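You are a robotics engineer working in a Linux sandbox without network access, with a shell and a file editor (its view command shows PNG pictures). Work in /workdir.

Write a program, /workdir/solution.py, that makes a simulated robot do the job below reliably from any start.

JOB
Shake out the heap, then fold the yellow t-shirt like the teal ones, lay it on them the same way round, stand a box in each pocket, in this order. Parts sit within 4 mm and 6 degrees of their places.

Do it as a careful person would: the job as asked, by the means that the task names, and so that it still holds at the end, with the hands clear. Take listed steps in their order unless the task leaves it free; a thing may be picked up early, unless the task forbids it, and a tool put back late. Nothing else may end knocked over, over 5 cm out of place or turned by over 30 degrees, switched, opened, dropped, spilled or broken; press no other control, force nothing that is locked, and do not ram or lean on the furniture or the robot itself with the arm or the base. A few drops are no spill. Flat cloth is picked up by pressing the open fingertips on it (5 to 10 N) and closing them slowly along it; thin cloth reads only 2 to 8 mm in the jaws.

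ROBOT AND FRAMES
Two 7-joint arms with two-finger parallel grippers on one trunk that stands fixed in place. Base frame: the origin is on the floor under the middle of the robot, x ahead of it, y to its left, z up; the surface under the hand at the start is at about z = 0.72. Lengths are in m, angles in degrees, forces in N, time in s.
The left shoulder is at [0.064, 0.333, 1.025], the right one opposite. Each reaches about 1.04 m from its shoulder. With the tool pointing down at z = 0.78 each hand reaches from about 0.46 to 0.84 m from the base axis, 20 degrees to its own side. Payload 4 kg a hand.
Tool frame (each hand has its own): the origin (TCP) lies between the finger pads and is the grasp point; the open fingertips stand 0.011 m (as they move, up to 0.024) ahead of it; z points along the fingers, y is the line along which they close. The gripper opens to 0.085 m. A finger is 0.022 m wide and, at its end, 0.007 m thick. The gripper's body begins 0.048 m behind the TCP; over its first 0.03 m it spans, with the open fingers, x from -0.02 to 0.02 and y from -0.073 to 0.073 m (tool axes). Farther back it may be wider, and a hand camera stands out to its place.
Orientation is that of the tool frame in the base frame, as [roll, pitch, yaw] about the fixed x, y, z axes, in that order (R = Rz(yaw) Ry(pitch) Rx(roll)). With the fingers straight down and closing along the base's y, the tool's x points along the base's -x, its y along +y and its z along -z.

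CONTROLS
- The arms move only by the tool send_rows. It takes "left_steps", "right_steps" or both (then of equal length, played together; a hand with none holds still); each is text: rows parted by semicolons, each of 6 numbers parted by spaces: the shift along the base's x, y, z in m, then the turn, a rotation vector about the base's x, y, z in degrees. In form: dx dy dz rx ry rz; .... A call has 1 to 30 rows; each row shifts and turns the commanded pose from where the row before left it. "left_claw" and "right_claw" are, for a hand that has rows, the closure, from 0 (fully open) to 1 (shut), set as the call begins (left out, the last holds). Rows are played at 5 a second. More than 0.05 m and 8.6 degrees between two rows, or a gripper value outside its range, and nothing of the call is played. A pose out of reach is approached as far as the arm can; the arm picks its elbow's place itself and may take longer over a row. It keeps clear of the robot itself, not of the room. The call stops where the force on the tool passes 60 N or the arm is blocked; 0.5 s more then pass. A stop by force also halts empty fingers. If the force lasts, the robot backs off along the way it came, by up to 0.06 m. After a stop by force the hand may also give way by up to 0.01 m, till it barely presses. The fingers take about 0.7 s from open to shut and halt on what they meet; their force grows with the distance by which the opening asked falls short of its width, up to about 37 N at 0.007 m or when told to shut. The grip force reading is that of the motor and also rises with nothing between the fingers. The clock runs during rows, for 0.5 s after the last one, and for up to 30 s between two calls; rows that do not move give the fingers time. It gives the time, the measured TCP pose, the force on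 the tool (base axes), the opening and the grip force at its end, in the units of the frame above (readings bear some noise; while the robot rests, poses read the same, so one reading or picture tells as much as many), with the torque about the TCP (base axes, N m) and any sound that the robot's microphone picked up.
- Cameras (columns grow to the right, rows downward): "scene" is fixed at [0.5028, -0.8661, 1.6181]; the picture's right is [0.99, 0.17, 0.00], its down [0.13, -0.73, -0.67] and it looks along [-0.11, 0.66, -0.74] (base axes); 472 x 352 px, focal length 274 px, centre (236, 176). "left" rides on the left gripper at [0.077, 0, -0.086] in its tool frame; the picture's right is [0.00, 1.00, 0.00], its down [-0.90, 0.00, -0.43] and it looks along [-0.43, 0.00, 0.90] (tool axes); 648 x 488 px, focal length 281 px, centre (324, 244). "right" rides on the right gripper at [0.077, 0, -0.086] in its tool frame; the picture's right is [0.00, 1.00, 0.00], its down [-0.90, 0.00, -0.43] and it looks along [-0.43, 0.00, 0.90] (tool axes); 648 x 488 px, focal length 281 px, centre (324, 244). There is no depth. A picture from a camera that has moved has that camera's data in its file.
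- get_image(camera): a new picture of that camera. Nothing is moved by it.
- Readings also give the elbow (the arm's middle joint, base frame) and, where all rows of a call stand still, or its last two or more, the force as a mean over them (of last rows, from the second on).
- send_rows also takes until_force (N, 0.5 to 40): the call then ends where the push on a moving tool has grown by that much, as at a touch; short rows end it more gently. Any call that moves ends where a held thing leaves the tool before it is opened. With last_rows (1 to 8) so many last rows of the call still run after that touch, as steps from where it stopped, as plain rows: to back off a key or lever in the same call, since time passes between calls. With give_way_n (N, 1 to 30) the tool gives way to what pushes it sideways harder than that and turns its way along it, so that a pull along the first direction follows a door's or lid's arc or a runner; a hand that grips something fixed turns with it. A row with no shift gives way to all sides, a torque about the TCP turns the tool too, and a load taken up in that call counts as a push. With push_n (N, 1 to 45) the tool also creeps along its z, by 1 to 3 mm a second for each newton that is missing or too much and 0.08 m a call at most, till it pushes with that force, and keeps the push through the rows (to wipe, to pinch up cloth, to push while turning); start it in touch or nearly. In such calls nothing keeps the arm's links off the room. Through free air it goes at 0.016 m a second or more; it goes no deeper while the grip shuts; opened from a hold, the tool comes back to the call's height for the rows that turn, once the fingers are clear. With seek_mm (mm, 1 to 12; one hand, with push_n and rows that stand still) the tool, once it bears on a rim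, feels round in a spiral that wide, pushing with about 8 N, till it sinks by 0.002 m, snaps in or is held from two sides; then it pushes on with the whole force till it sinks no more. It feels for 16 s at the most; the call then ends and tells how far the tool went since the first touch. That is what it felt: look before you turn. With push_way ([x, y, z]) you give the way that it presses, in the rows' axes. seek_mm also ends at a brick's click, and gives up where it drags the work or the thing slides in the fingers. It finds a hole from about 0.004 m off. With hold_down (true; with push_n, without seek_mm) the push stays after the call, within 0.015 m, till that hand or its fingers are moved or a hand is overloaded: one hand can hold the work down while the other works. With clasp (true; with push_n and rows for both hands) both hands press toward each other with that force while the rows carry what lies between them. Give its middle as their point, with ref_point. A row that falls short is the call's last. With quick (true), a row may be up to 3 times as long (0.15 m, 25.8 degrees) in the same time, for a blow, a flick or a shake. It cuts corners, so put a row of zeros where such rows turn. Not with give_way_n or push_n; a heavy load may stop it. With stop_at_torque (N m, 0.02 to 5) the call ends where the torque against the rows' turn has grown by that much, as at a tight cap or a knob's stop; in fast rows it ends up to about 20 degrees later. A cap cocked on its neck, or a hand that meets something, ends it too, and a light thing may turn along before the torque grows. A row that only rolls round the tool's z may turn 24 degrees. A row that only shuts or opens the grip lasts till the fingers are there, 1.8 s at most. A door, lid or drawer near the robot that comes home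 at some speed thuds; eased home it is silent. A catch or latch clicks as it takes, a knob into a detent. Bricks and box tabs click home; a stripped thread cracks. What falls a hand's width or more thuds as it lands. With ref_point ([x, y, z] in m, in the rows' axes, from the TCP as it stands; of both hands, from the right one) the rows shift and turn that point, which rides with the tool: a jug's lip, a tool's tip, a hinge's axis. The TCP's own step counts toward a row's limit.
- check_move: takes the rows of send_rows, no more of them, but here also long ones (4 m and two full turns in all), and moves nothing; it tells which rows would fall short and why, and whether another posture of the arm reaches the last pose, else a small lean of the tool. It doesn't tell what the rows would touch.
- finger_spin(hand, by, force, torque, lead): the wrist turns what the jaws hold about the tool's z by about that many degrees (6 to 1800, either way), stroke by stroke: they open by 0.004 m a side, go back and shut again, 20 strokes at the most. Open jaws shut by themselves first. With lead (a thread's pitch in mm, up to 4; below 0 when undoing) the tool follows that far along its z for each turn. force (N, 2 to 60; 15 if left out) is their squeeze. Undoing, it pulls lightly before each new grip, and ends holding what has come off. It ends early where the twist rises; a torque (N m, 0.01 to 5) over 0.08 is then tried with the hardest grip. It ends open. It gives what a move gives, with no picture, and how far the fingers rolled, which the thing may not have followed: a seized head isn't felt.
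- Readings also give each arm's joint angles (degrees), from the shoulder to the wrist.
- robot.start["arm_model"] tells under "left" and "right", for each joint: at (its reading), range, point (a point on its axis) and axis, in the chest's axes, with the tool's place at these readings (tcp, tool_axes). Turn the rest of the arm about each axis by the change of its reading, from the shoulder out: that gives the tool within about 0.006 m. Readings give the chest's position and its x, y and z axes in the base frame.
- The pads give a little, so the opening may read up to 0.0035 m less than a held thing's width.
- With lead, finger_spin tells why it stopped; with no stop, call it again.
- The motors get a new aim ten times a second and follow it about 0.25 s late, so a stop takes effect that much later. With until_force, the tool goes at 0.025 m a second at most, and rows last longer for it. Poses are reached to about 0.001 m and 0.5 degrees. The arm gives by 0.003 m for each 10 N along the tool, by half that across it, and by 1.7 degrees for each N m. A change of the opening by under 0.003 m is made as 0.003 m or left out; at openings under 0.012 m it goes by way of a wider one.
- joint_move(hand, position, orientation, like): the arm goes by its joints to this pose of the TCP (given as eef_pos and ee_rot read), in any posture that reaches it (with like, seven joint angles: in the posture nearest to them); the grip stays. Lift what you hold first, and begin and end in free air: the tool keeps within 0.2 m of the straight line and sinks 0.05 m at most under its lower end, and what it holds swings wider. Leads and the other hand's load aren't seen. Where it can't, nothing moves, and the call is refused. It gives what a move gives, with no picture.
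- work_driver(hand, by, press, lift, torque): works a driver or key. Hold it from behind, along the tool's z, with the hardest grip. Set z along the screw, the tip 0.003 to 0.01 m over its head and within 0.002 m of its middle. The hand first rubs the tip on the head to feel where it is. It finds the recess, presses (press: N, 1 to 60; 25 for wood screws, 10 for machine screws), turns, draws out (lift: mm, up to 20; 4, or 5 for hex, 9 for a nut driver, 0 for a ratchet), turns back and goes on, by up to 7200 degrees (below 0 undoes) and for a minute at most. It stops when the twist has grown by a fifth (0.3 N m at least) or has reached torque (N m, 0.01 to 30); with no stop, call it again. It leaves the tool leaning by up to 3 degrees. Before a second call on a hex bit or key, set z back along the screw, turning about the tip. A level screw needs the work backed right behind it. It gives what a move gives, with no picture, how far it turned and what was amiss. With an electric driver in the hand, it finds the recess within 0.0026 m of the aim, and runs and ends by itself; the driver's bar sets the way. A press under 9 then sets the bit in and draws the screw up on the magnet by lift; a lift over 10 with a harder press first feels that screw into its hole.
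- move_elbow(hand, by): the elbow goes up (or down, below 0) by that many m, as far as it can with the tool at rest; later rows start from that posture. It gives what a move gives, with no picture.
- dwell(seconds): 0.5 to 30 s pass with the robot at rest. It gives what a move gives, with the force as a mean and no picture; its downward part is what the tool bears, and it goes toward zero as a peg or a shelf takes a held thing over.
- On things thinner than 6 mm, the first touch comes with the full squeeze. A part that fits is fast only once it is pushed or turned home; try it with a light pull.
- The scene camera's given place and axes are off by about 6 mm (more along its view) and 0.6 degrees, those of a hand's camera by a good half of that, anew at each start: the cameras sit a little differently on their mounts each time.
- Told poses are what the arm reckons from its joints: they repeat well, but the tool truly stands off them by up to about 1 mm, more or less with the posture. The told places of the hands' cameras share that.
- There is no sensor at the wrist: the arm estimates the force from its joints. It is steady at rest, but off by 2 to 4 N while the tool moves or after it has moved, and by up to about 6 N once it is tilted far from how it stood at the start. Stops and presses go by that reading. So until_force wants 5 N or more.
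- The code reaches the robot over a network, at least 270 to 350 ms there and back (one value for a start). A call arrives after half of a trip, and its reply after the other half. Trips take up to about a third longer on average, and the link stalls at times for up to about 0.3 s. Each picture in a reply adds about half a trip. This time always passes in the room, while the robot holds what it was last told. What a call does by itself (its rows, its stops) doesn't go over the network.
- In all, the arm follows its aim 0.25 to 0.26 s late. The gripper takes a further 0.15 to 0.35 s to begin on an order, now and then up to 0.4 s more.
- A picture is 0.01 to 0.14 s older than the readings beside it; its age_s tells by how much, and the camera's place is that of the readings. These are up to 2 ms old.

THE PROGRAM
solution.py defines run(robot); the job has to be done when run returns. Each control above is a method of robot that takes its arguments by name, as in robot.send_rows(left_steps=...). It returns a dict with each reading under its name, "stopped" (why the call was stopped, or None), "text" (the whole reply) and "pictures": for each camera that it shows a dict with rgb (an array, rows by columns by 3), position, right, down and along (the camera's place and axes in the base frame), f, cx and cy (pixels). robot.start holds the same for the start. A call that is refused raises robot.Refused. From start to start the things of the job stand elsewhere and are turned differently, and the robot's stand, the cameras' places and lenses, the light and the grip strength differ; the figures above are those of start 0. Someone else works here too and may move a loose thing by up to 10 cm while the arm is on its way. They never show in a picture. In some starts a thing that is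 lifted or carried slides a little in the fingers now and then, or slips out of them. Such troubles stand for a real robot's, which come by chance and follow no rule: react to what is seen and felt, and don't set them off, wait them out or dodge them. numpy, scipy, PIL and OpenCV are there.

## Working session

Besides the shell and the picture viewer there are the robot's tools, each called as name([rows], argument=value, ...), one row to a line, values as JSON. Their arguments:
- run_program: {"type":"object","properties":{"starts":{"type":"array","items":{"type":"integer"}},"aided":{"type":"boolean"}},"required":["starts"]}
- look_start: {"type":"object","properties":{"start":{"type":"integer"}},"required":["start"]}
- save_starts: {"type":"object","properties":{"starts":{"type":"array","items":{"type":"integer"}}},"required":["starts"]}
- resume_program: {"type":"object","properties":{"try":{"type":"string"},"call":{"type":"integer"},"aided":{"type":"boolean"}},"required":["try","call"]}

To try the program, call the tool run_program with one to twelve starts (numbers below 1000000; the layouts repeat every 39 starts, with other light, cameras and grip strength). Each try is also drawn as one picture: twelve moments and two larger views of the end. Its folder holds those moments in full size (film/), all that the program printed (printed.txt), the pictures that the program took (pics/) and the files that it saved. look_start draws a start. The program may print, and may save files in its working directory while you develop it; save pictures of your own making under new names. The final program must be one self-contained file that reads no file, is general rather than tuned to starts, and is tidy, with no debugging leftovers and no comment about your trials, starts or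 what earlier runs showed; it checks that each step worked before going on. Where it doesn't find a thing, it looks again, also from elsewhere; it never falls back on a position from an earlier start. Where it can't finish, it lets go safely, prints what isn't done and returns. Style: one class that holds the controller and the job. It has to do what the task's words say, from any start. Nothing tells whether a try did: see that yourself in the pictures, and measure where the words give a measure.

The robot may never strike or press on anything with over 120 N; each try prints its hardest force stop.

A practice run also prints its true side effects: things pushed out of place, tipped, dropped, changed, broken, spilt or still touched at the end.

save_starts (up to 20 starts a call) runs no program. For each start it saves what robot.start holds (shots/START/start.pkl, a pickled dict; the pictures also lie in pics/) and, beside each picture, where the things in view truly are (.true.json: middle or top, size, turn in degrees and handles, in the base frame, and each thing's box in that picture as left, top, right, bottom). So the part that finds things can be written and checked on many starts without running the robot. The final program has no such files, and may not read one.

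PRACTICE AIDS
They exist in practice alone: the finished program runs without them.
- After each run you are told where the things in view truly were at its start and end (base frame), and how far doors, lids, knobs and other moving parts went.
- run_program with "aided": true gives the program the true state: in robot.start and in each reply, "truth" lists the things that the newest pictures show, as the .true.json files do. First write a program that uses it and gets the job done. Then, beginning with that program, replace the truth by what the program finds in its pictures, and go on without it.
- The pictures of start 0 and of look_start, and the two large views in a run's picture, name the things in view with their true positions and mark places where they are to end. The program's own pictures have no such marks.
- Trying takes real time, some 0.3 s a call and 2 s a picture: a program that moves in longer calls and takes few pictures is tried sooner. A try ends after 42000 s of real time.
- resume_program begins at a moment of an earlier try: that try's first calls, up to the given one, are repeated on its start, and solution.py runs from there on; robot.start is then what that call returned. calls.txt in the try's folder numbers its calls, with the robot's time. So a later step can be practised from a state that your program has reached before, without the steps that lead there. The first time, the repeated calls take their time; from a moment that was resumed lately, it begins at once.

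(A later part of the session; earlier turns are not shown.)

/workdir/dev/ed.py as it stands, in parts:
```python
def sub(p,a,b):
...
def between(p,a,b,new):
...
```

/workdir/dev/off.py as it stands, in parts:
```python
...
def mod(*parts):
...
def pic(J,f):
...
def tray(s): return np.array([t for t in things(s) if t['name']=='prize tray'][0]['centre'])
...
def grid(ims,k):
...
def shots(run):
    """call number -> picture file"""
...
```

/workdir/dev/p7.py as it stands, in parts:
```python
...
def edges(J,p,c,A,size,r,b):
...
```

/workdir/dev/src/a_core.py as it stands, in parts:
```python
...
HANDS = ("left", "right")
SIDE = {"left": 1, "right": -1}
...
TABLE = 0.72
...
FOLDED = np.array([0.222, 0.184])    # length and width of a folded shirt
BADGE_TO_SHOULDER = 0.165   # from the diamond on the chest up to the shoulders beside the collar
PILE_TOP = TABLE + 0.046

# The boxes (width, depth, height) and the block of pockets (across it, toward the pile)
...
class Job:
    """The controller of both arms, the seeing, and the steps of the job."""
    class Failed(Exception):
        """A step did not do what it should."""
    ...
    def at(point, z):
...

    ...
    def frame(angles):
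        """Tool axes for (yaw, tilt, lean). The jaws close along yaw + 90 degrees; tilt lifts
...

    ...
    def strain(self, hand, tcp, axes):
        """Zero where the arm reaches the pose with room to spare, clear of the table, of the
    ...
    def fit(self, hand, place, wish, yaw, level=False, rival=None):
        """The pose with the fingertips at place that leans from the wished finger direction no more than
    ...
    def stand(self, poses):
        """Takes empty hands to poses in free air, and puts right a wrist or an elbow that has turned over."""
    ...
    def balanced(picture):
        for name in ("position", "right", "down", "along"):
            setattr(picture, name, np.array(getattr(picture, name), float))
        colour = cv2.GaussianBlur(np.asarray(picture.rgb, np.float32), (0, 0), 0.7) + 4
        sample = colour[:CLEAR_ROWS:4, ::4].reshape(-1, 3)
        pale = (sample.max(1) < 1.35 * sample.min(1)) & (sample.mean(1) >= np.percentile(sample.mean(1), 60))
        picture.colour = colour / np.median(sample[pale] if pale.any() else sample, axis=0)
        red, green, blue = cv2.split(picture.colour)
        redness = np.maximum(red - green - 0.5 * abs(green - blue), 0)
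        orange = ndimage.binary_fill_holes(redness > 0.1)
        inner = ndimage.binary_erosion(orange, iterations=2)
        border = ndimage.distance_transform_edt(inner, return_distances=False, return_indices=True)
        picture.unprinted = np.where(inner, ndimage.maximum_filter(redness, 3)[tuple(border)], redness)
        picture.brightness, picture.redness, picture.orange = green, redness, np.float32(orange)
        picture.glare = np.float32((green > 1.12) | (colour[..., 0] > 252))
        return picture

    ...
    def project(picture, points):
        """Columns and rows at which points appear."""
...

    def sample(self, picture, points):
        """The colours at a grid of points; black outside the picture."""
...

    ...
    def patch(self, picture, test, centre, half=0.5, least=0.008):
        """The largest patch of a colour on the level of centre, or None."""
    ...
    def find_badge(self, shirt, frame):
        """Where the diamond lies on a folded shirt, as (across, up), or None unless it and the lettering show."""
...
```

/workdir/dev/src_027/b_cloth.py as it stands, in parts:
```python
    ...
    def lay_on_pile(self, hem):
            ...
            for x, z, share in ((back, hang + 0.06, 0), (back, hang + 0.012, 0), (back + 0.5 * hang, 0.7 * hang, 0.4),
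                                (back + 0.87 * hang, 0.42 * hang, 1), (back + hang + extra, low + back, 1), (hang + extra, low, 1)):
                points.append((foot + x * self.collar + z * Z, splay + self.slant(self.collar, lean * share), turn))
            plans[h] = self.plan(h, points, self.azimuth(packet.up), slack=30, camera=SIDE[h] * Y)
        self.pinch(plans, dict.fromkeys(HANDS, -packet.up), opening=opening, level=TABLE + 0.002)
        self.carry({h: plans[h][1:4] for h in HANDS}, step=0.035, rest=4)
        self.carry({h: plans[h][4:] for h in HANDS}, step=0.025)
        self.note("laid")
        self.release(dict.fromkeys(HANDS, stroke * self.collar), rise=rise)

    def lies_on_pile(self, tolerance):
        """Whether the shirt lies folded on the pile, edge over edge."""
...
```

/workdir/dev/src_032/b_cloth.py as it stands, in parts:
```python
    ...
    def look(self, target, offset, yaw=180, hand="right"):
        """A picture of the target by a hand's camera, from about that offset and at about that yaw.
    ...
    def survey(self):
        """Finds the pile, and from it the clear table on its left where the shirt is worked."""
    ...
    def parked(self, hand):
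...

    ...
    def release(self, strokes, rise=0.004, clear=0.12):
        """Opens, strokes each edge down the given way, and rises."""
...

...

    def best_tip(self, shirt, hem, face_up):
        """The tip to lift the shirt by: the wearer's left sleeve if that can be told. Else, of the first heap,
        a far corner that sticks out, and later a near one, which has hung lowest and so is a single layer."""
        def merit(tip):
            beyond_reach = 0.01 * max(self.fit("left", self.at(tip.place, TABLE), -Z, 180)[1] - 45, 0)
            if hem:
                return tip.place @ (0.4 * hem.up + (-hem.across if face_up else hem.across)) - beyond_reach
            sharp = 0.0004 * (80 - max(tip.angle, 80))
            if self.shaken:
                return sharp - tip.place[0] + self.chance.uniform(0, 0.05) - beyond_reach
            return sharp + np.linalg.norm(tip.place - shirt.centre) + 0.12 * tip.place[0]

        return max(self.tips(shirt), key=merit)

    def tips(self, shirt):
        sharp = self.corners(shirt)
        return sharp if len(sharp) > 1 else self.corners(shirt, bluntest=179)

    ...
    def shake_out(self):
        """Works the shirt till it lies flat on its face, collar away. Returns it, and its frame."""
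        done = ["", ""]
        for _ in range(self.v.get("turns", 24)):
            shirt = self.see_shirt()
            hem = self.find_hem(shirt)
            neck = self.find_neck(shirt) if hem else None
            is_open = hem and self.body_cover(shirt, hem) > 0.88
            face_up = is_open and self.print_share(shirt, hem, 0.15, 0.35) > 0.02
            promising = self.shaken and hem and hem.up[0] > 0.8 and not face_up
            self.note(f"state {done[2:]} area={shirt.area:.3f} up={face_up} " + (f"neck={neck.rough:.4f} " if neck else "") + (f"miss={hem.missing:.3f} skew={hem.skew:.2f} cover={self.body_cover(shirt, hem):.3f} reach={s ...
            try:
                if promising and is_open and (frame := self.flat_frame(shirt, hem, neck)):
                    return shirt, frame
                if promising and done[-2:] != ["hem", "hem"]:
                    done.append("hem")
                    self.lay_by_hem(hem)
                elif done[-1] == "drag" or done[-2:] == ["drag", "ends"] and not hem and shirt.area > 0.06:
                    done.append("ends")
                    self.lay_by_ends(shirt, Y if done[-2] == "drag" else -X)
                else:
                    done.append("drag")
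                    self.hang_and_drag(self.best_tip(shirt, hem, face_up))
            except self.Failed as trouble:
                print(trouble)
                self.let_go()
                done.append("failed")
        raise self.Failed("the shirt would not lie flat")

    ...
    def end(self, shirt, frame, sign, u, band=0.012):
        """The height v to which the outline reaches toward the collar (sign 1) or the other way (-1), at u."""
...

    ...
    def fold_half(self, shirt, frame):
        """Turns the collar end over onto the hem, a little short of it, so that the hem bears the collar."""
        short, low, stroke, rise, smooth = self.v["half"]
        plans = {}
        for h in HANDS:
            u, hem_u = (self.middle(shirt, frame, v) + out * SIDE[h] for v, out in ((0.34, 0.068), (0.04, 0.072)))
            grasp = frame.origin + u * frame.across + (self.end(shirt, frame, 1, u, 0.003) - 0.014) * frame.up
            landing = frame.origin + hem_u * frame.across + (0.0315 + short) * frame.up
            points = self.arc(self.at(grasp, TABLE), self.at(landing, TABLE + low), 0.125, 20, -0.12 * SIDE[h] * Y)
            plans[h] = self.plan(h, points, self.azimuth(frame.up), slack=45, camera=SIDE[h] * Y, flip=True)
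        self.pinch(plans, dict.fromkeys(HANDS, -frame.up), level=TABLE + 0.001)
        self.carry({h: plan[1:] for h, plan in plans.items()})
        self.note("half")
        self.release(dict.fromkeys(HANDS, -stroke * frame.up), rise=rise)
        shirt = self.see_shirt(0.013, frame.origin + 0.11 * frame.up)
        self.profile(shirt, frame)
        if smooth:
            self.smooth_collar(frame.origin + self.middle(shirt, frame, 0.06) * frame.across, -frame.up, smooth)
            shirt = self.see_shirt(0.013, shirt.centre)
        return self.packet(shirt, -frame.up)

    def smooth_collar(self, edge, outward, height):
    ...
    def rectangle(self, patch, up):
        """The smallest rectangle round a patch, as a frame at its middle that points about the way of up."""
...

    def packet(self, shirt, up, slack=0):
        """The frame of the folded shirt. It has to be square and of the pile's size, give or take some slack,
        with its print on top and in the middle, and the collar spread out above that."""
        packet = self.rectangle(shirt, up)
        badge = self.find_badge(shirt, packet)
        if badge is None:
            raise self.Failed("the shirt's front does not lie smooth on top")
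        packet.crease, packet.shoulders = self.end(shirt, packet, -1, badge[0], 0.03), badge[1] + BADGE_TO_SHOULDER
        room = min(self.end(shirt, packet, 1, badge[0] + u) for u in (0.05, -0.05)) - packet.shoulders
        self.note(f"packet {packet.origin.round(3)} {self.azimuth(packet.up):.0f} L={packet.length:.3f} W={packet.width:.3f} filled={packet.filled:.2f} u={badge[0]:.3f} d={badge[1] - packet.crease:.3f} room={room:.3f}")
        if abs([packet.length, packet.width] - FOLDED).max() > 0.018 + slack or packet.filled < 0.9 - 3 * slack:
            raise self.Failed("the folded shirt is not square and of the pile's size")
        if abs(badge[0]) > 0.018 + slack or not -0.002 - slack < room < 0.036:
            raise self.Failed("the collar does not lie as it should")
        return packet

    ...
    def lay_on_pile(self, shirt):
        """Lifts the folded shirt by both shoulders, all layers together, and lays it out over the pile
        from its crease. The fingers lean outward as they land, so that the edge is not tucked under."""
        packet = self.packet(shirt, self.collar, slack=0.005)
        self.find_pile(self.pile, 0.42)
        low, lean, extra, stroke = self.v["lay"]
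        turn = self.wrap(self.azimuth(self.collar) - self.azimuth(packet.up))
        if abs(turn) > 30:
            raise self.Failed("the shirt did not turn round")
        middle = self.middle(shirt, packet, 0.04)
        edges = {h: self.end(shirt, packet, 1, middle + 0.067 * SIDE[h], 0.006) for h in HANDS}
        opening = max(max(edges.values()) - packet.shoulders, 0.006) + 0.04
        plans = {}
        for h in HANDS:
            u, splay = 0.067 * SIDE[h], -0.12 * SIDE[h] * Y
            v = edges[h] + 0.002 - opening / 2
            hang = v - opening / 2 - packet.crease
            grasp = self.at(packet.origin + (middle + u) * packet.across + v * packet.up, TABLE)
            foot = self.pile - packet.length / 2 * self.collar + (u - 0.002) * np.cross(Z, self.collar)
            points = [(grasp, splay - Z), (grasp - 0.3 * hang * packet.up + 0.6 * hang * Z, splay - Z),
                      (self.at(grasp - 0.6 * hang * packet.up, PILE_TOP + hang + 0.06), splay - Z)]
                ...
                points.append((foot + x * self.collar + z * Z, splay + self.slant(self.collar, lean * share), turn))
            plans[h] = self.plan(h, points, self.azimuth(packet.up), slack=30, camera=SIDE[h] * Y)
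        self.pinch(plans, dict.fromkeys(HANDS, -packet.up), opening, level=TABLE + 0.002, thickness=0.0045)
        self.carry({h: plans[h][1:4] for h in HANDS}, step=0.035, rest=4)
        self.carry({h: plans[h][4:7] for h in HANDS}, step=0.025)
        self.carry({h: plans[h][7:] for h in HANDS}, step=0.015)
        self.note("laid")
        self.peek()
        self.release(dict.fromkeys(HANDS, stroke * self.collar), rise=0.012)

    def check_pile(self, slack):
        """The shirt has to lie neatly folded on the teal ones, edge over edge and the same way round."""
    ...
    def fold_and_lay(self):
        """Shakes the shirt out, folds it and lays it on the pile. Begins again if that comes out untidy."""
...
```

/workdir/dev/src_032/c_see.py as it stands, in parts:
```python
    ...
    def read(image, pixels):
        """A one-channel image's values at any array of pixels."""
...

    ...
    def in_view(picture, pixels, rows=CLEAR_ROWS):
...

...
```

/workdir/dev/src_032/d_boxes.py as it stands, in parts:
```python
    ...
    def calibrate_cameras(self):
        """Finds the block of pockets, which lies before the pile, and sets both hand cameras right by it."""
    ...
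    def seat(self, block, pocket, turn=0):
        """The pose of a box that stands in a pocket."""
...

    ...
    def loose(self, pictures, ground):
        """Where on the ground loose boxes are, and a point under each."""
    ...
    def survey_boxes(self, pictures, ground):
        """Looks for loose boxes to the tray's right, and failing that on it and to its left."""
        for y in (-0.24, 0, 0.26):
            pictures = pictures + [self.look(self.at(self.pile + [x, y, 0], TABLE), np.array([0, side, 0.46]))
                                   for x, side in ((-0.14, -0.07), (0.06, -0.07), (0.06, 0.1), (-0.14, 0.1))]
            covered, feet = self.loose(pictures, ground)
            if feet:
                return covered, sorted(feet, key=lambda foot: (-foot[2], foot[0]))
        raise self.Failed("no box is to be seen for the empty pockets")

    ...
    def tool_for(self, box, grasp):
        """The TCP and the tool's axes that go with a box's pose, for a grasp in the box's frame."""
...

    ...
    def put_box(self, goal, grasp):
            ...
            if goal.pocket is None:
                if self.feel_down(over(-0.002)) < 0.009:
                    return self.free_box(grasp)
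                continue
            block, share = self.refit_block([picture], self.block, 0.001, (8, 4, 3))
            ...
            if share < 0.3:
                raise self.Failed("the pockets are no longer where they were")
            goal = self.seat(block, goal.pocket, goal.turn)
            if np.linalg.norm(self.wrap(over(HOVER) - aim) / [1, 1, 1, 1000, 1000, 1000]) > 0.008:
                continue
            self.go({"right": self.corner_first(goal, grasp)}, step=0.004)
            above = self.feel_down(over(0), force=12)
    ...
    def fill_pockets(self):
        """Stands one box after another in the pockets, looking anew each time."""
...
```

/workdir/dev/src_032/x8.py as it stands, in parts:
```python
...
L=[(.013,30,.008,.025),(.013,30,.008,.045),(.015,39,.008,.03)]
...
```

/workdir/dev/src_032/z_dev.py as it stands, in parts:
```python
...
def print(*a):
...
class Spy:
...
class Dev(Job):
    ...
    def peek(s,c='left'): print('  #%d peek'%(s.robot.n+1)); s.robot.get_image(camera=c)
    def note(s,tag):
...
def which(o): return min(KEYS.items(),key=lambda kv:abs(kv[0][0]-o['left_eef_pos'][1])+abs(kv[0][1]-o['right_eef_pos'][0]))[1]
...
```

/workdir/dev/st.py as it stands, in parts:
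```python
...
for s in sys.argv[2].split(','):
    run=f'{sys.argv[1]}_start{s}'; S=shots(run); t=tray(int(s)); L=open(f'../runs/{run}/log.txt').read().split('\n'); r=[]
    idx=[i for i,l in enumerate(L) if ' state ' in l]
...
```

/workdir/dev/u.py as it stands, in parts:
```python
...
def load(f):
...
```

View /workdir/dev/a.png

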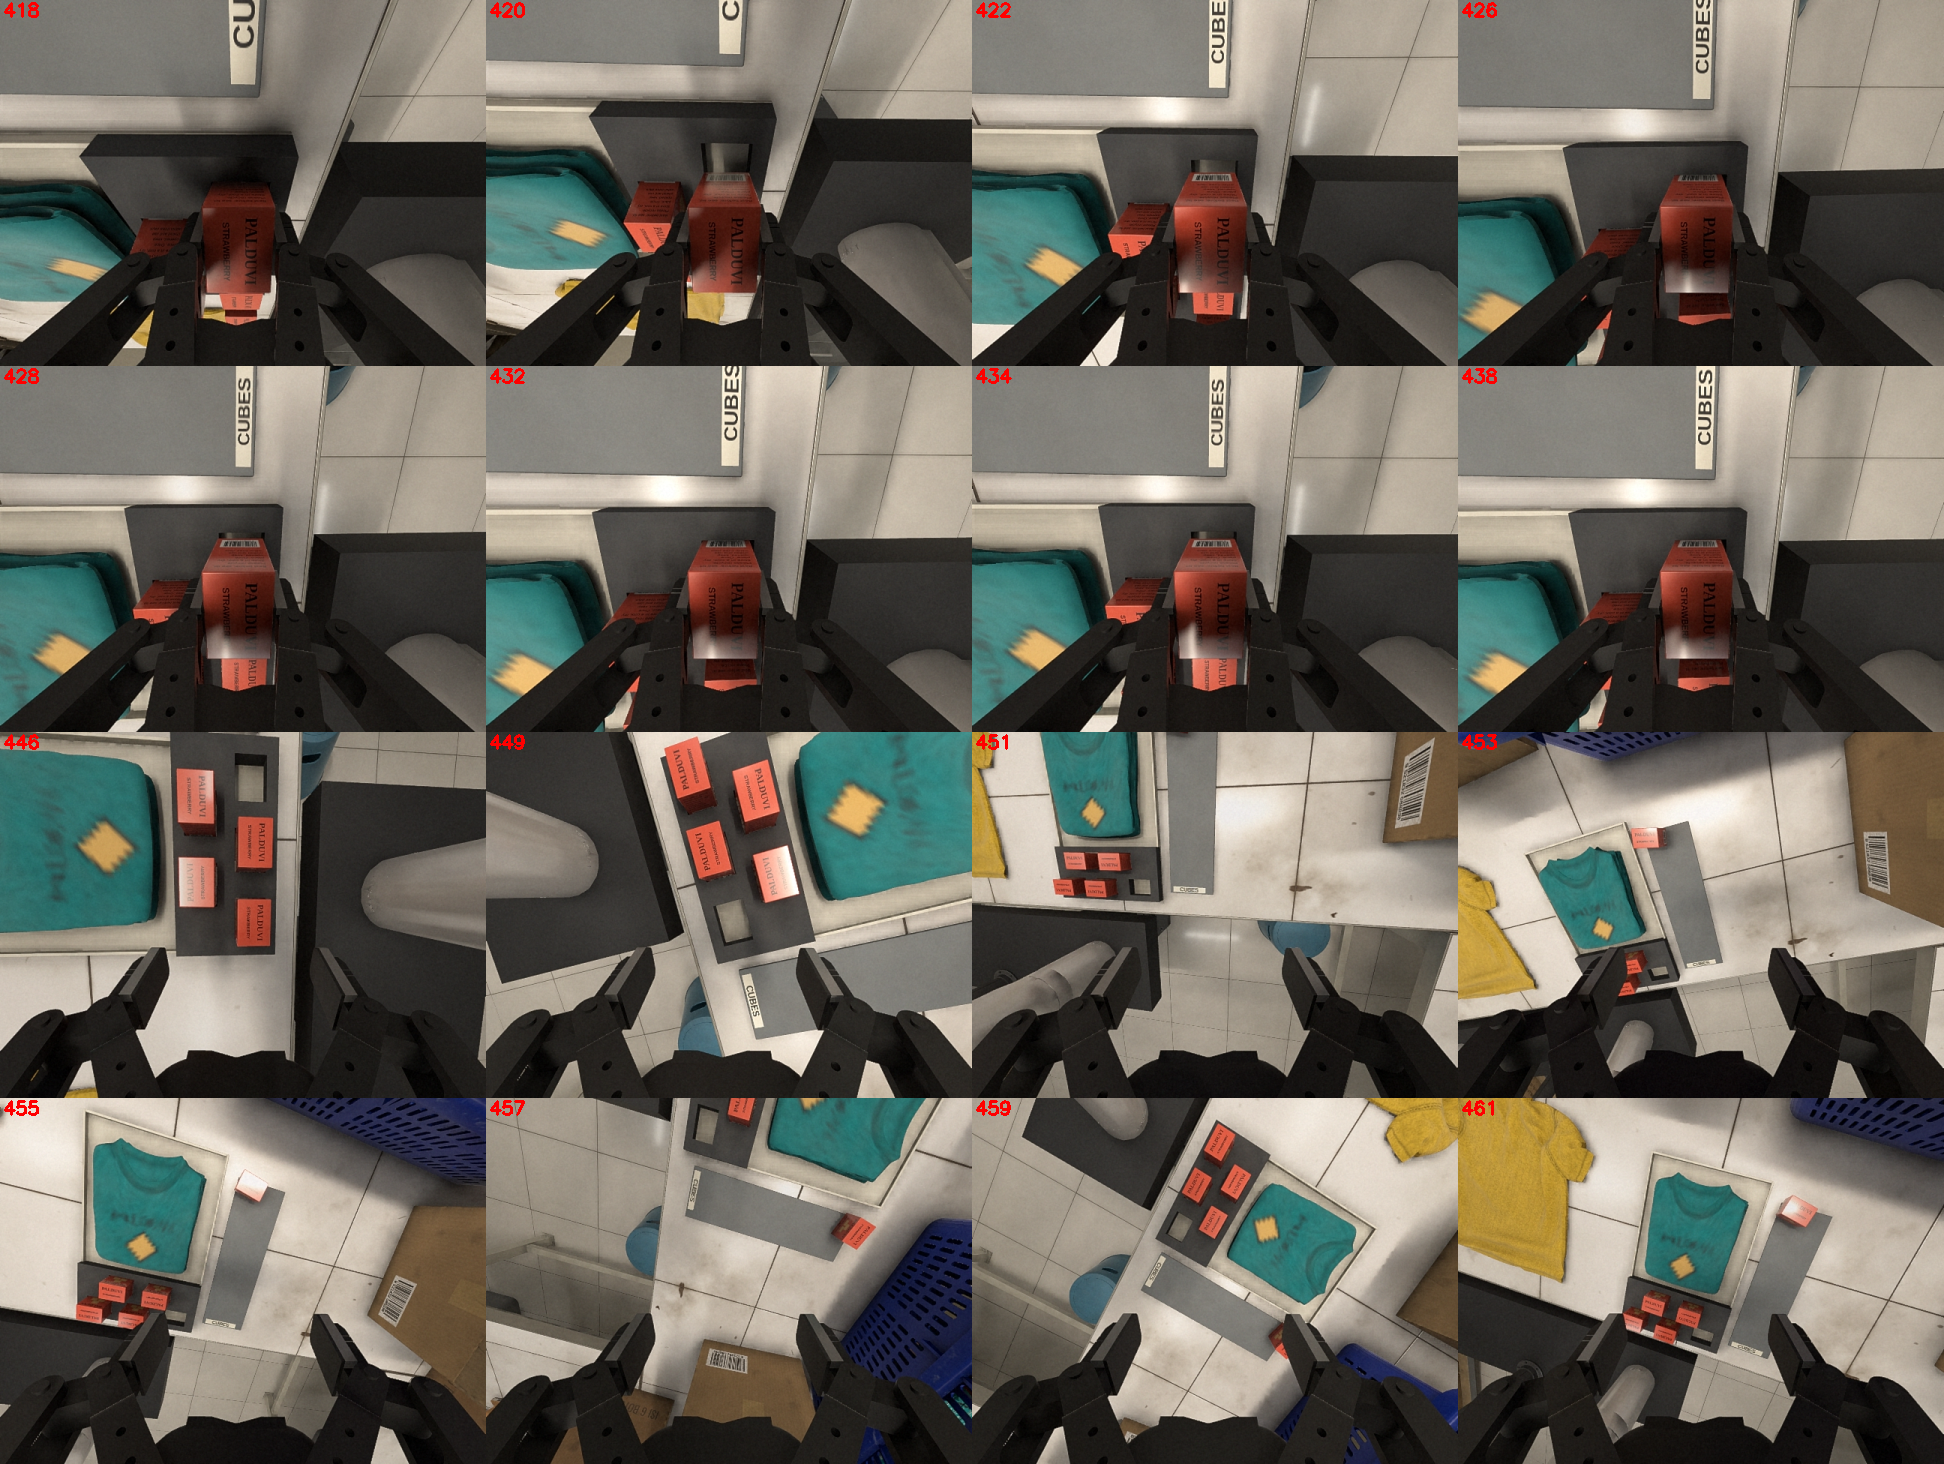

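```bash
cd /workdir/dev; python3 - <<'E'
from off import *
m=mod('a_core.py','b_cloth.py','c_see.py','d_boxes.py'); J=m.Job(NS(start={}))
S=shots('032_start70'); ims=[]
for k in (446,449,451,453,455,457,459,461,463,465):
    p=pic(J,S[k]); c=np.array([.561,-.553,.74]); t=np.arange(-.05,.05,.0005)
    pts=c+t[::-1,None,None]*m.X+t[None,::-1,None]*m.Y; px=J.project(p,pts)
    im=np.clip(J.sample(p,pts)*200,0,255).astype('u1')[...,::-1].copy()
    o=J.read(p.orange,px)>.5; g=J.read(p.glare,px)>.5; v=J.in_view(p,px)
    mk=np.zeros_like(im); mk[o]=(0,0,255); mk[g&~o]=(255,255,255); mk[~v]=(80,80,80)
    ims.append(np.vstack([im,mk])); print(k,J.sample(p,pts)[100,100].round(2))
grid(ims,10)
E
```

```text
446 [0. 0. 0.]
449 [0. 0. 0.]
451 [0. 0. 0.]
453 [1.17 0.88 0.84]
455 [1.08 1.02 1.02]
457 [0.52 0.28 0.25]
459 [0.26 0.25 0.24]
461 [1.11 1.03 1.02]
463 [0.83 0.42 0.36]
465 [0. 0. 0.]
```

View /workdir/dev/a.png

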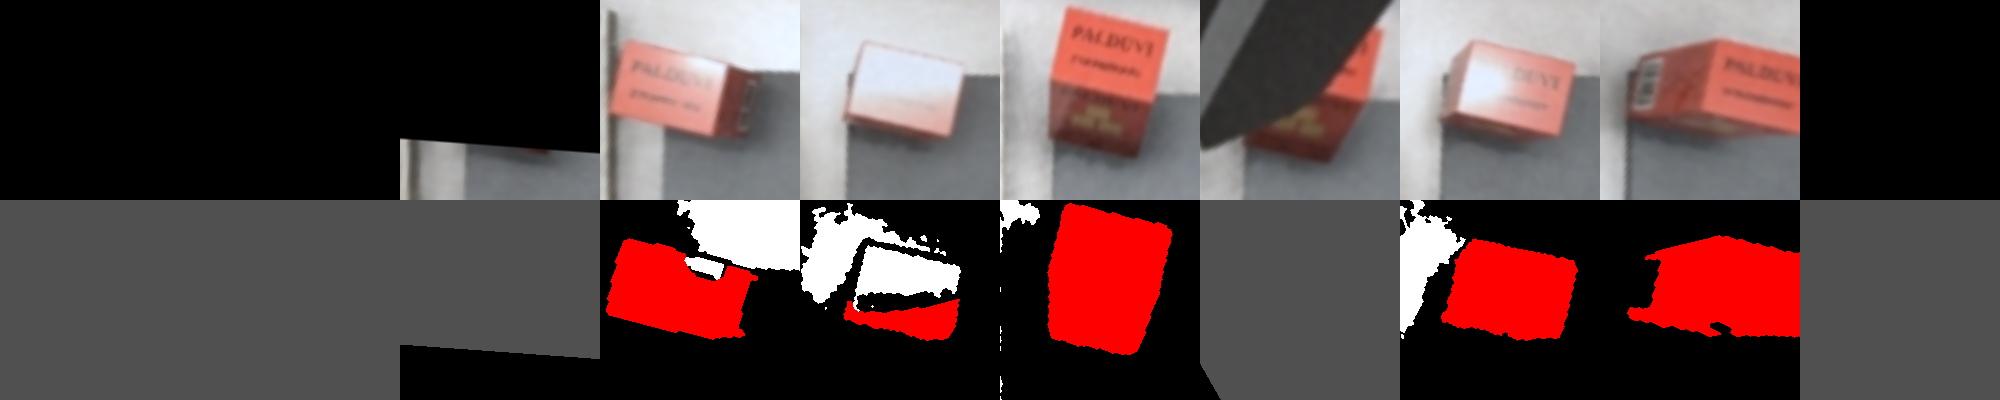

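```bash
cd /workdir/dev; cat > q7.py <<'E'
from off import *
from scipy import ndimage
import pickle
m=mod('a_core.py','b_cloth.py'); J=m.Job(NS(start={})); J.note=lambda *a:0; out=[]
for d in sorted(glob.glob('../runs/03*_start*')):
    run=d.split('/')[-1]; s=int(run.split('start')[1])
    try: L=open(d+'/log.txt').read().split('\n'); S=shots(run)
    except Exception: continue
    t=tray(s); seen=set()
    for i,l in enumerate(L):
        if not(' packet ' in l or ' on pile' in l or ' tips ' in l or ' u+ ' in l and any(' half' in q for q in L[i-4:i])): continue
        k=int(l.split()[0][1:]); pile=' on pile' in l; cam='right' if pile else 'left'
        k=max(q for q in S if q<=k and cam in S[q])
        if k in seen or any(0<k-q<4 and 'right' in S[q] for q in seen): continue
        seen.add(k); p=pic(J,S[k]); sh=J.patch(p,J.is_yellow,np.array([t[0]+.057,t[1],.779] if pile else [t[0],t[1]+.45,.733]),.5)
        best=None
        for up in (1,-1):
            f=J.rectangle(sh,np.array([up,0,0.])); sc=[]; J.note=lambda x:sc.append(float(x.split()[1])); b=J.find_badge(sh,f)
            if b and (best is None or sc[0]>best[0]): best=(sc[0],b,f)
        if not best: continue
        sc,b,f=best; o=f.origin+b[0]*f.across+b[1]*f.up
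        v,u=np.mgrid[-50:211,-115:116]/1000; col=J.sample(p,o+v[...,None]*f.up+u[...,None]*f.across)
        out.append((f'{run[1:3]}_{s}#{k}'+('P' if pile else ''),col))
pickle.dump(out,open('tops.pkl','wb')); print(len(out))
ims=[]
for n,col in out:
    im=np.clip(col[120:]*230,0,255).astype('u1')[::-1,::-1,::-1].copy(); cv2.putText(im,n,(2,138),0,.42,(0,0,160),1); ims.append(im)
grid(ims,8)
E
python3 q7.py
```

```text
Traceback (most recent call last):
  File "/workdir/dev/q7.py", line 18, in <module>
    f=J.rectangle(sh,np.array([up,0,0.])); sc=[]; J.note=lambda x:sc.append(float(x.split()[1])); b=J.find_badge(sh,f)
                                                                                                    ~~~~~~~~~~~~^^^^^^
  File "src", line 507, in find_badge
AttributeError: 'Job' object has no attribute 'upright'
```

View /workdir/dev/a.png

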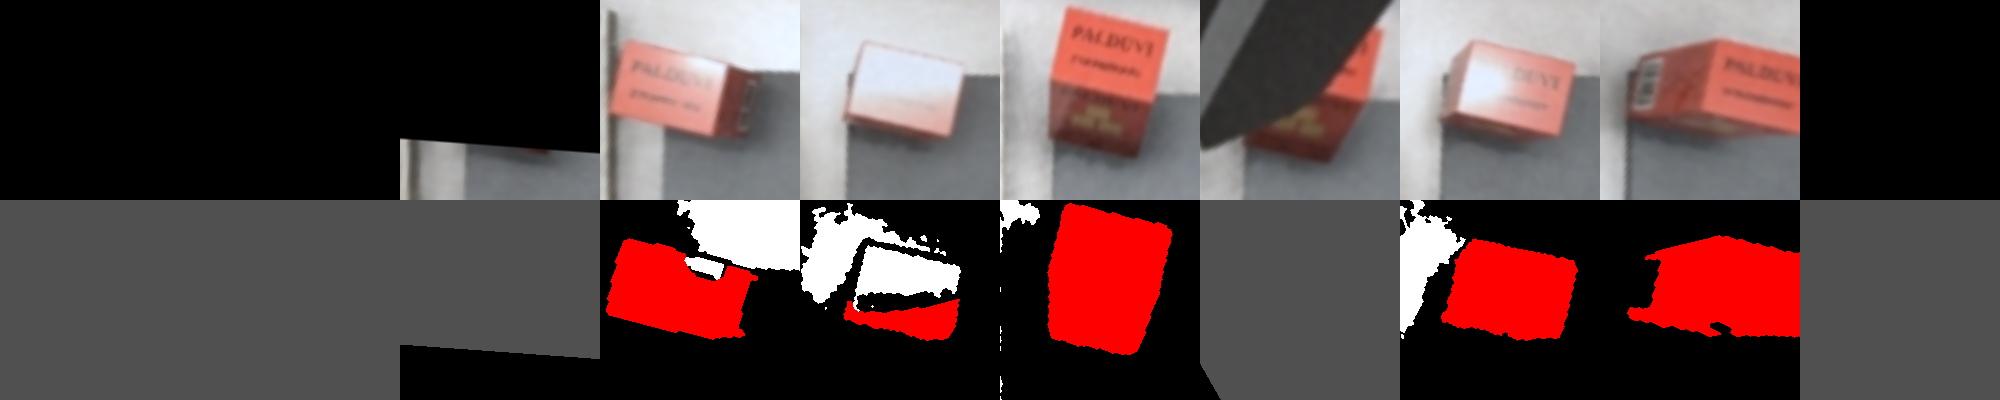

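```bash
cd /workdir/dev; sed -i "s/mod('a_core.py','b_cloth.py')/mod('a_core.py','b_cloth.py','c_see.py')/" q7.py; python3 q7.py
```

```text
66
```

View /workdir/dev/a.png

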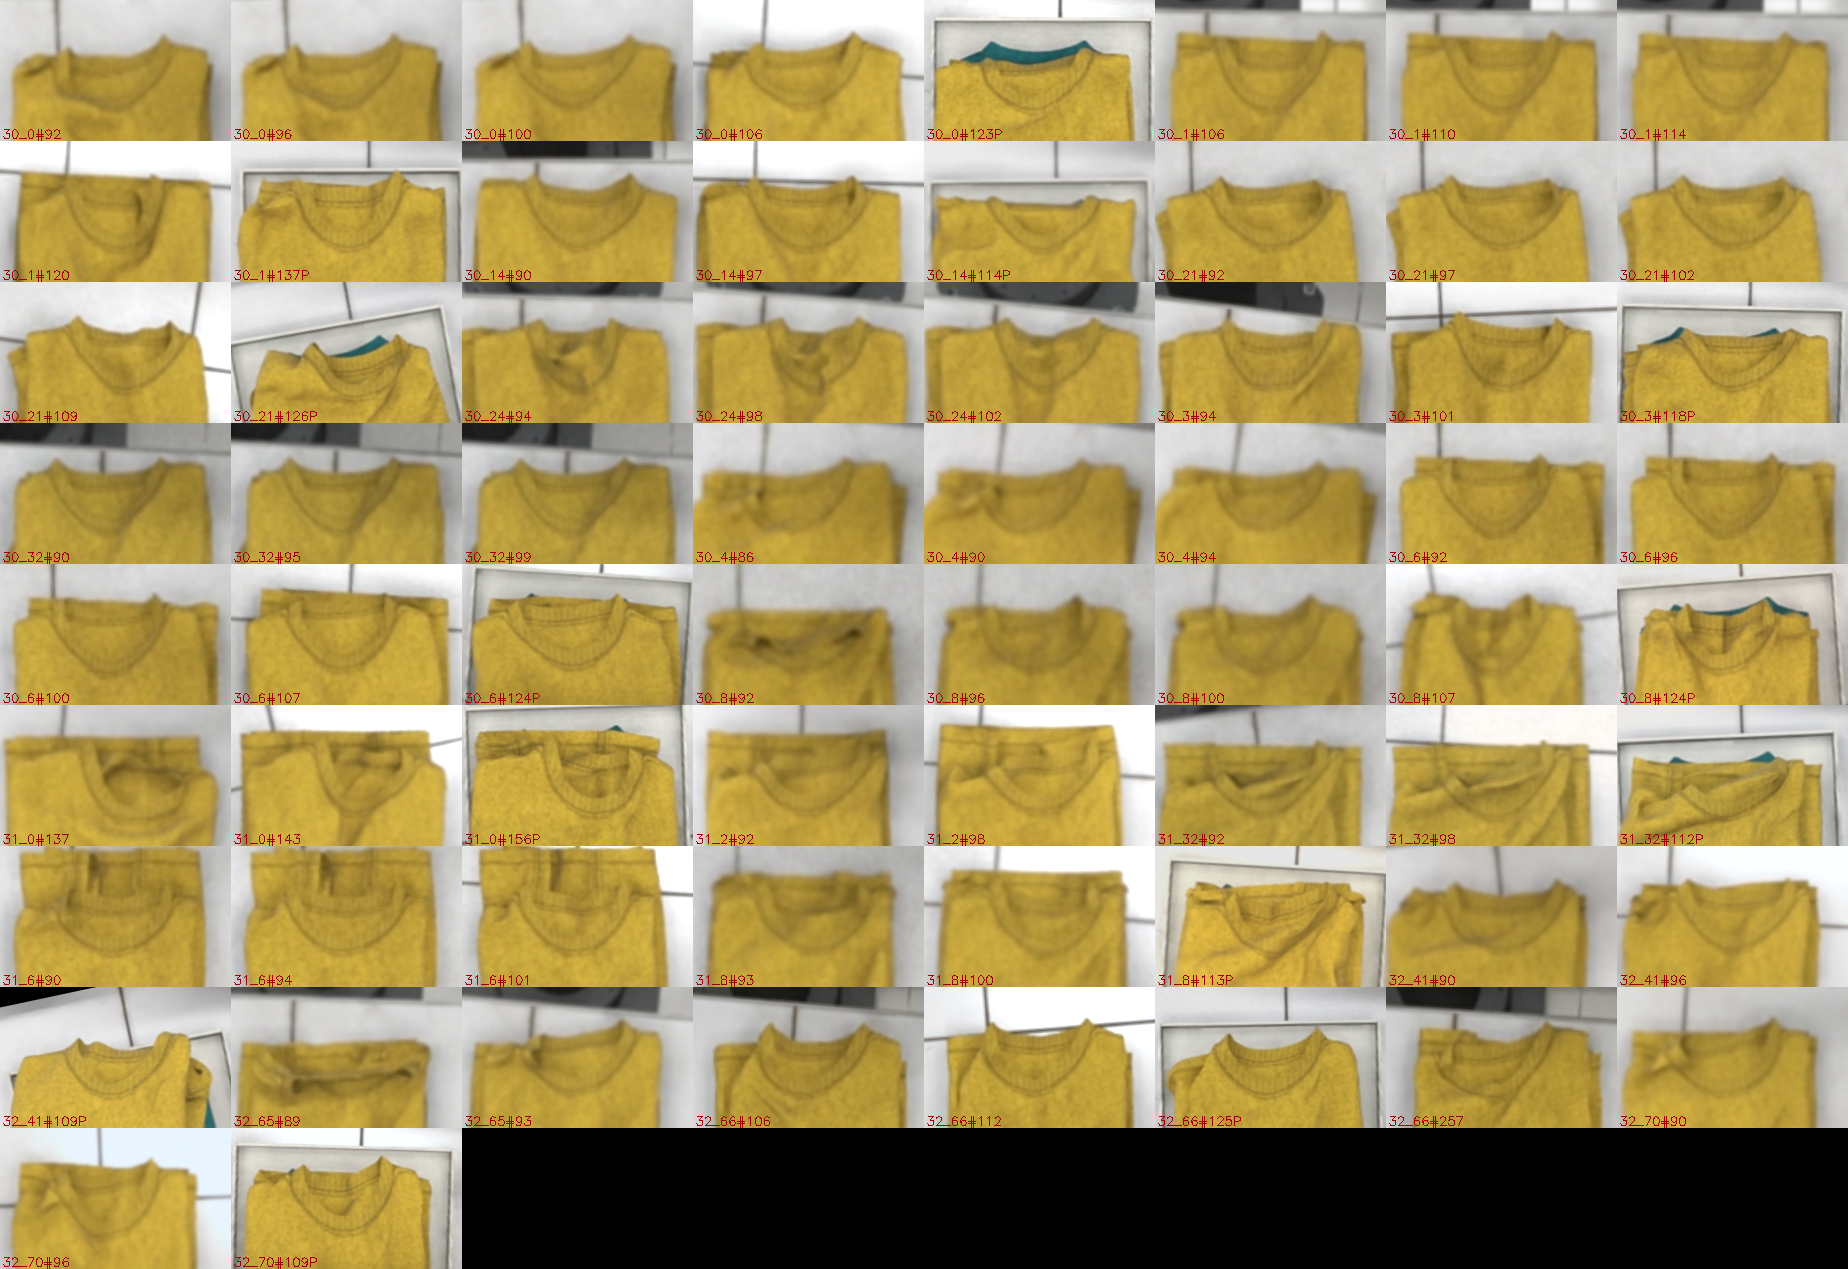

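```bash
cd /workdir/dev; cat > q8.py <<'E'
import pickle,numpy as np,cv2
from scipy import ndimage
from off import grid
T=pickle.load(open('tops.pkl','rb')); R=[]
for n,col in T:
    g=-np.log(col[...,1]+.05); mk=np.float32(ndimage.gaussian_filter(g,1.2)-ndimage.gaussian_filter(g,4))
    best=(-1,)
    a=np.radians(np.linspace(-75,75,31))
    # median darkness along candidate arcs
    W,D,U,V=np.meshgrid(np.arange(44,64,3),np.arange(38,58,4),np.arange(-12,13,1.5),np.arange(100,130,1.5),indexing='ij')
    u=U[...,None]+W[...,None]*np.sin(a); v=V[...,None]+D[...,None]*(1-np.cos(a))
    val=ndimage.map_coordinates(mk,[v+50,u+115],order=1)
    sc=np.clip(val,-.02,.02).mean(-1); k=np.unravel_index(sc.argmax(),sc.shape)
    noise=np.std(mk[125:150,65:165])
    dark=ndimage.uniform_filter(ndimage.gaussian_filter(g,1.5)-ndimage.gaussian_filter(g,8),(1,1))[130:195,50:180].max(0)
    R.append((np.percentile(dark,40),sc.max(),n,W[k],D[k],U[k],V[k],noise))
for r in sorted(R,reverse=True)[:14]: print('%.3f %.4f %s %d %d %.0f %.0f %.4f'%r)
print()
for r in sorted(R,key=lambda r:r[1])[:10]: print('%.3f %.4f %s %d %d %.0f %.0f %.4f'%r)
E
python3 q8.py
```

```text
0.148 0.0144 30_21#126P 44 42 -12 118 0.0295
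0.140 0.0164 31_32#112P 47 38 6 100 0.0345
0.114 0.0200 31_8#113P 44 42 0 104 0.0268
0.112 0.0144 32_65#89 44 38 -2 102 0.0149
0.108 0.0176 30_14#114P 44 38 -3 103 0.0166
0.098 0.0182 31_32#98 53 50 9 100 0.0223
0.096 0.0189 31_32#92 50 42 8 103 0.0169
0.092 0.0187 32_41#109P 50 54 3 103 0.0149
0.091 0.0195 30_8#124P 47 50 10 106 0.0187
0.082 0.0200 32_66#125P 50 46 4 104 0.0181
0.080 0.0199 30_3#101 44 38 -8 108 0.0169
0.079 0.0180 30_3#118P 44 38 -6 106 0.0164
0.079 0.0186 32_66#257 47 38 12 100 0.0234
0.076 0.0200 31_6#101 53 54 3 106 0.0146

0.066 0.0049 31_0#137 44 50 -12 100 0.0205
0.072 0.0098 31_0#156P 50 38 -12 103 0.0194
0.068 0.0102 31_0#143 44 54 -10 116 0.0212
0.112 0.0144 32_65#89 44 38 -2 102 0.0149
0.148 0.0144 30_21#126P 44 42 -12 118 0.0295
0.054 0.0151 30_32#95 44 54 9 103 0.0137
0.069 0.0153 30_8#92 59 46 9 106 0.0121
0.051 0.0155 30_4#86 44 50 9 104 0.0103
0.065 0.0161 30_0#96 44 46 3 104 0.0160
0.048 0.0161 30_32#99 44 54 9 102 0.0145
```

```bash
cd /workdir/dev; python3 - <<'E'
from ed import *
sub(A,'''np.float32((green > 1.12) | (colour[..., 0] > 252))''','''np.float32((green > 1.12) | (colour[..., 0] > 252) | (green > 0.85) & (redness > 0.02))''')
sub(A,'''BADGE_TO_SHOULDER = 0.165   # from the diamond on the chest up to the shoulders beside the collar
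''','''BADGE_TO_SHOULDER = 0.165   # from the diamond on the chest up to the shoulders beside the collar
BADGE_TO_HEM = 0.243        # and down to the hem
''')
between(B,'    def best_tip(','    def tips(','''    def best_tip(self, shirt, hem, face_up, last):
        """The tip to lift the shirt by: the hem's corner on the wearer's left if that can be told. Else, of the
        first heap, a far corner that sticks out, and later one that has hung lowest and so is a single layer."""
        def merit(tip):
            beyond_reach = 0.01 * max(self.fit("left", self.at(tip.place, TABLE), -Z, 180)[1] - 45, 0)
            if hem:
                return tip.place @ ((-hem.across if face_up else hem.across) - hem.up) - beyond_reach
            sharp = 0.0004 * (80 - max(tip.angle, 80))
            if self.shaken:
                return sharp - tip.place @ (Y if last == "drag" else X) + self.chance.uniform(0, 0.05) - beyond_reach
            return sharp + np.linalg.norm(tip.place - shirt.centre) + 0.12 * tip.place[0]

        return max(self.tips(shirt), key=merit)

''')
sub(B,'''                elif done[-1] == "drag" or done[-2:] == ["drag", "ends"] and not hem and shirt.area > 0.06:
''','''                elif drawn_out or done[-2:] == ["drag", "ends"] and not hem and shirt.area > 0.06:
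''')
sub(B,'''            promising = self.shaken and hem and hem.up[0] > 0.8 and not face_up
''','''            promising = self.shaken and hem and hem.up[0] > 0.8 and not face_up
            drawn_out = done[-1] == "drag" and np.ptp(shirt.outline[:, 1]) > 0.38
''')
sub(B,'self.best_tip(shirt, hem, face_up))','self.best_tip(shirt, hem, face_up, done[-2]))')
sub(B,'''        packet.crease, packet.shoulders = self.end(shirt, packet, -1, badge[0], 0.03), badge[1] + BADGE_TO_SHOULDER
''','''        packet.crease, packet.shoulders = self.end(shirt, packet, -1, badge[0], 0.03), badge[1] + BADGE_TO_SHOULDER
        packet.hem = packet.crease + BADGE_TO_HEM - (badge[1] - packet.crease)
''')
sub(B,'''not -0.002 - slack < room < 0.036:''','''not -0.008 - slack < room < 0.04:''')
sub(B,'''        edges = {h: self.end(shirt, packet, 1, middle + 0.067 * SIDE[h], 0.006) for h in HANDS}
        opening = max(max(edges.values()) - packet.shoulders, 0.006) + 0.04
''','''        edges = {h: min(self.end(shirt, packet, 1, middle + 0.067 * SIDE[h], 0.006), packet.hem + 0.003) for h in HANDS}
        opening = max(max(edges.values()) - packet.shoulders, 0.008) + 0.04
''')
sub(B,'''        low, lean, extra, stroke = self.v["lay"]''','''        low, lean, extra, stroke, rise = self.v["lay"]''')
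sub(B,'''        self.release(dict.fromkeys(HANDS, stroke * self.collar), rise=0.012)''','''        self.release(dict.fromkeys(HANDS, stroke * self.collar), rise=rise)
        self.peek()
        self.peek("right")''')
sub(B,'''        return self.packet(shirt, -frame.up)
''','''        return self.packet(shirt, -frame.up, slack=0.003)
''')
between(D,'        for y in (-0.24, 0, 0.26):','            if feet:','''        for y in (-0.24, 0, 0.26, -0.2, -0.3, 0.04):
            more = [self.look(self.at(self.pile + [x, y, 0], TABLE), np.array([0, side, 0.46]))
                    for x, side in ((-0.14, -0.07), (0.06, -0.07), (0.06, 0.1), (-0.14, 0.1))]
            covered, feet = self.loose(pictures + more, ground)
''')
sub(D,'''            goal = self.seat(block, goal.pocket, goal.turn)
''','''            goal = self.seat(block, goal.pocket, goal.turn)
            if self.strain("right", *self.tool_for(goal, grasp)) > 15:
                raise self.Failed("the box has turned too far in the fingers")
''')
E
cat > src/x8.py <<'E'
H=[(.013,.018,.045,.003,0),(.013,.018,.045,.003,.012)]
L=[(.013,30,.008,.045,.012),(.015,30,.005,.05,.02),(.013,18,.006,.045,.012)]
ORDER=[5,7,9,12,13,16,26,31,11,2,21,27]
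def run(robot):
    j=Dev(Spy(robot)); k=(ORDER+[which(robot.start)]).index(which(robot.start)); print('real',time.time())
    j.v=dict(turns=6,rounds=1,half=H[k%2],lay=L[k%3]); print(j.v)
    try:
        j.survey(); j.calibrate_cameras()
        try: j.fold_and_lay()
        except j.Failed as e: print('FAILED',e); j.stand({h:j.parked(h) for h in HANDS})
        print('real',time.time()); j.fill_pockets(); print('BOXES'); j.check_pile(.012); print('DONE')
    except j.Failed as e: print('FAILED',e)
    j.note('end'); print('real',time.time())
E
./mk.sh a_core.py b_cloth.py c_see.py d_boxes.py z_dev.py x8.py; cat src/x6.py; cat t10.py
```

```text
def shape(J,poly,o,up):
    ac=np.cross(Z,up); P=np.array([o+u*ac+v*up for u,v in poly]); out=J.resampled(np.vstack([np.linspace(a,b,60) for a,b in zip(P,np.roll(P,-1,0))]),0.002)
    return SimpleNamespace(outline=out,points=out,centre=out.mean(0),area=abs(cv2.contourArea(np.float32(poly)))),SimpleNamespace(origin=o,up=up,across=ac,ends=[o+0.16*ac,o-0.16*ac])
def run(robot):
    J=Dev(Spy(robot)); J.robot.cloth=False; print('real',time.time())
    J.v=dict(half=(.008,.018,.045,.003,.012),lay=(.015,39,.008,.03)); J.find_badge=lambda *a:[0,-.075]
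    J.survey(); J.calibrate_cameras(); J.see_shirt(); J.note('views')
    J.holds=lambda h:J.gap(h)<.02; J.print_share=lambda *a:1; J.profile=lambda *a:0; J.stretch=lambda:0; J.find_pile=lambda *a:0
    T=[(-.158,0),(.158,0),(.158,.26),(.18,.26),(.2,.33),(.131,.386),(.051,.426),(0,.415),(-.051,.426),(-.131,.386),(-.2,.33),(-.18,.26),(-.158,.26)]
    o=np.array([J.near+.02,J.area[1],.72]); S=lambda poly,o=o:shape(J,poly,o,X)
    flat,f=S(T); one,_=S([(min(u,.093),v) for u,v in T]); two,_=S([(np.clip(u,-.085,.093),v) for u,v in T])
    box=[(-.095,0),(.095,0),(.095,.215),(-.095,.215)]
    look=lambda:J.stand({'left':J.view_pose('left',J.area,.58),'right':J.parked('right')})
    Q=[]; J.see_shirt=lambda *a:(look(),Q[0])[1]
    tip=lambda p,a:SimpleNamespace(place=np.array(p),inward=J.way(a))
    def step(tag,fn,*q):
        Q[:]=q; print('--',tag)
        try: fn()
        except J.Failed as e: print('FAILED',tag,e); J.let_go()
        look()
    look()
    step('hem',lambda:J.lay_by_hem(f))
    step('side1',lambda:J.fold_side(flat,f,1),one); step('side-1',lambda:J.fold_side(one,f,-1),two)
    step('half',lambda:J.fold_half(two,f),S(box)[0])
    step('spin',lambda:J.turn_round(J.rectangle(S(box)[0],-X)),0)
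    step('lay',lambda:J.lay_on_pile(S(box,np.array([J.near+.02,np.clip(0,J.pile[1]+.33,J.area[1]),.72]))[0]))
    J.stand({'left':J.parked('left')})
    step('drag pile',lambda:J.hang_and_drag(tip(J.pile+[-.11,.09,0],-45)))
    step('drag sleeve',lambda:J.hang_and_drag(tip(o+[.33,-.2,0],100)))
    step('drag near',lambda:J.hang_and_drag(tip(o+[0,-.1,0],20)))
    step('diag',lambda:J.lay_by_ends(S([(-.12,-.0),(.25,.2),(-.25,.25)])[0],-X))
    o2=o+.035*X; T[4]=(.24,.32); T[-3]=(-.24,.32); flat,f=S(T,o2); one=S([(min(u,.093),v) for u,v in T],o2)[0]; two=S([(np.clip(u,-.085,.093),v) for u,v in T],o2)[0]
    step('far side1',lambda:J.fold_side(flat,f,1),one); step('far side-1',lambda:J.fold_side(one,f,-1),two)
    step('far half',lambda:J.fold_half(two,f),S(box,o2)[0])
    J.note('end'); print('real',time.time())
# offline air run with arm-arm clearance and shoulder angle per call
from fake import *
import builtins
xf=sys.argv[2] if len(sys.argv)>2 else 'x6.py'; lim=float(sys.argv[3]) if len(sys.argv)>3 else .16
src=''.join(open('/workdir/dev/src/'+p).read() for p in ('a_core.py','b_cloth.py','c_see.py','d_boxes.py','z_dev.py',xf)).replace("_LOG=open('log.txt','w')","_LOG=open('/tmp/log.txt','w')")
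def chain(m,h,p,R):
    S=m.SHOULDER[h]; W=p-m.WRIST*R[:,2]; a=W-S; d=np.linalg.norm(a); o=a/d; up=m.Z-o*o[2]; up/=np.linalg.norm(up); d=min(d,.735)
    f=(m.UPPER_ARM**2-m.FOREARM**2+d*d)/2/d; E=S+o*f+up*np.sqrt(max(m.UPPER_ARM**2-f*f,0))
    hz=o*[1,1,0]; hz/=np.linalg.norm(hz)
    return np.vstack([np.linspace(S,E,12),np.linspace(E,W,12),np.linspace(W,p-.06*R[:,2],12)]),np.degrees(np.arctan2((E-S)@hz,(E-S)[2]))
class F2(Fake):
    def send_rows(s,**a):
        T={}
        for h in('left','right'):
            R=Rot.from_euler('xyz',s.o[h+'_ee_rot'],degrees=True); p=np.array(s.o[h+'_eef_pos']); T[h]=[]
            n=len((a.get('left_steps') or a['right_steps']).split(';'))
            rows=np.array([[float(v) for v in r.split()] for r in a[h+'_steps'].split(';')]) if h+'_steps' in a else np.zeros((n,6))
            if 'until_force' in a: rows=rows[:2]
            for r in rows: p=p+r[:3]; R=Rot.from_rotvec(r[3:],degrees=True)*R; T[h].append(chain(s.m,h,p,R.as_matrix()))
        D=[np.linalg.norm(l[0][:,None]-r[0][None],axis=-1) for l,r in zip(T['left'],T['right'])]; k=int(np.argmin([d.min() for d in D])); i,j=np.unravel_index(D[k].argmin(),D[k].shape)
        import inspect; fn=[f.function for f in inspect.stack() if f.filename=='src' and f.function not in('send','move','go','f','<lambda>','step','run','<dictcomp>')]
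        j2={h:min(t[1] for t in T[h]) for h in T if h+'_steps' in a}
        if D[k].min()<lim: s.cl.append('%s %s row %d/%d clear %.3f L%s R%s'%(s.tag,'/'.join(fn[::-1]),k+1,len(D),D[k].min(),'ufh'[i//12],'ufh'[j//12]))
        for h in j2:
            if j2[h]<8: s.j2.append((s.tag,fn[0] if fn else '',h[0],int(j2[h])))
        return Fake.send_rows(s,**a)
for s in map(int,sys.argv[1].split(',')):
    m=types.ModuleType('m'); exec(compile(src,'src','exec'),m.__dict__); r=F2(s); r.m=m; r.cl=[]; r.j2=[]; r.J=m.Job(r); t=tray(s)
    def fp(J,*a): J.collar=m.X; J.pile=np.array([t[0]+.052,t[1],m.PILE_TOP])
    m.Job.find_pile=fp; m.Job.find_block=lambda J,p,near,yaw:np.r_[t[0]-.163,t[1],.746,-90]; m.Job.fit_edges=lambda J,p,s,m,sp,r:(sp*0,1); m.Job.picture=lambda J,c:0; m.Job.see_shirt=lambda J:0; m.Dev.note=lambda *a:0; m.Job.stand=lambda J,ps:J.move({h:[p] for h,p in ps.items()},dict.fromkeys(ps,.085))
    def pr(*a):
        if a[0]=='--': r.tag=a[1]
        elif a[0]!='real': print(*a)
    m.print=pr; m.run(r); d={}
    for b in r.bad: d.setdefault(b[:2],[]).append(b[2:])
    print(s,t[:2],*[(k,len(v),v[len(v)//2]) for k,v in d.items()],*r.cl,sep='\n   '); print('   j2',len(r.j2),sorted(r.j2,key=lambda q:q[-1])[:4])
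```

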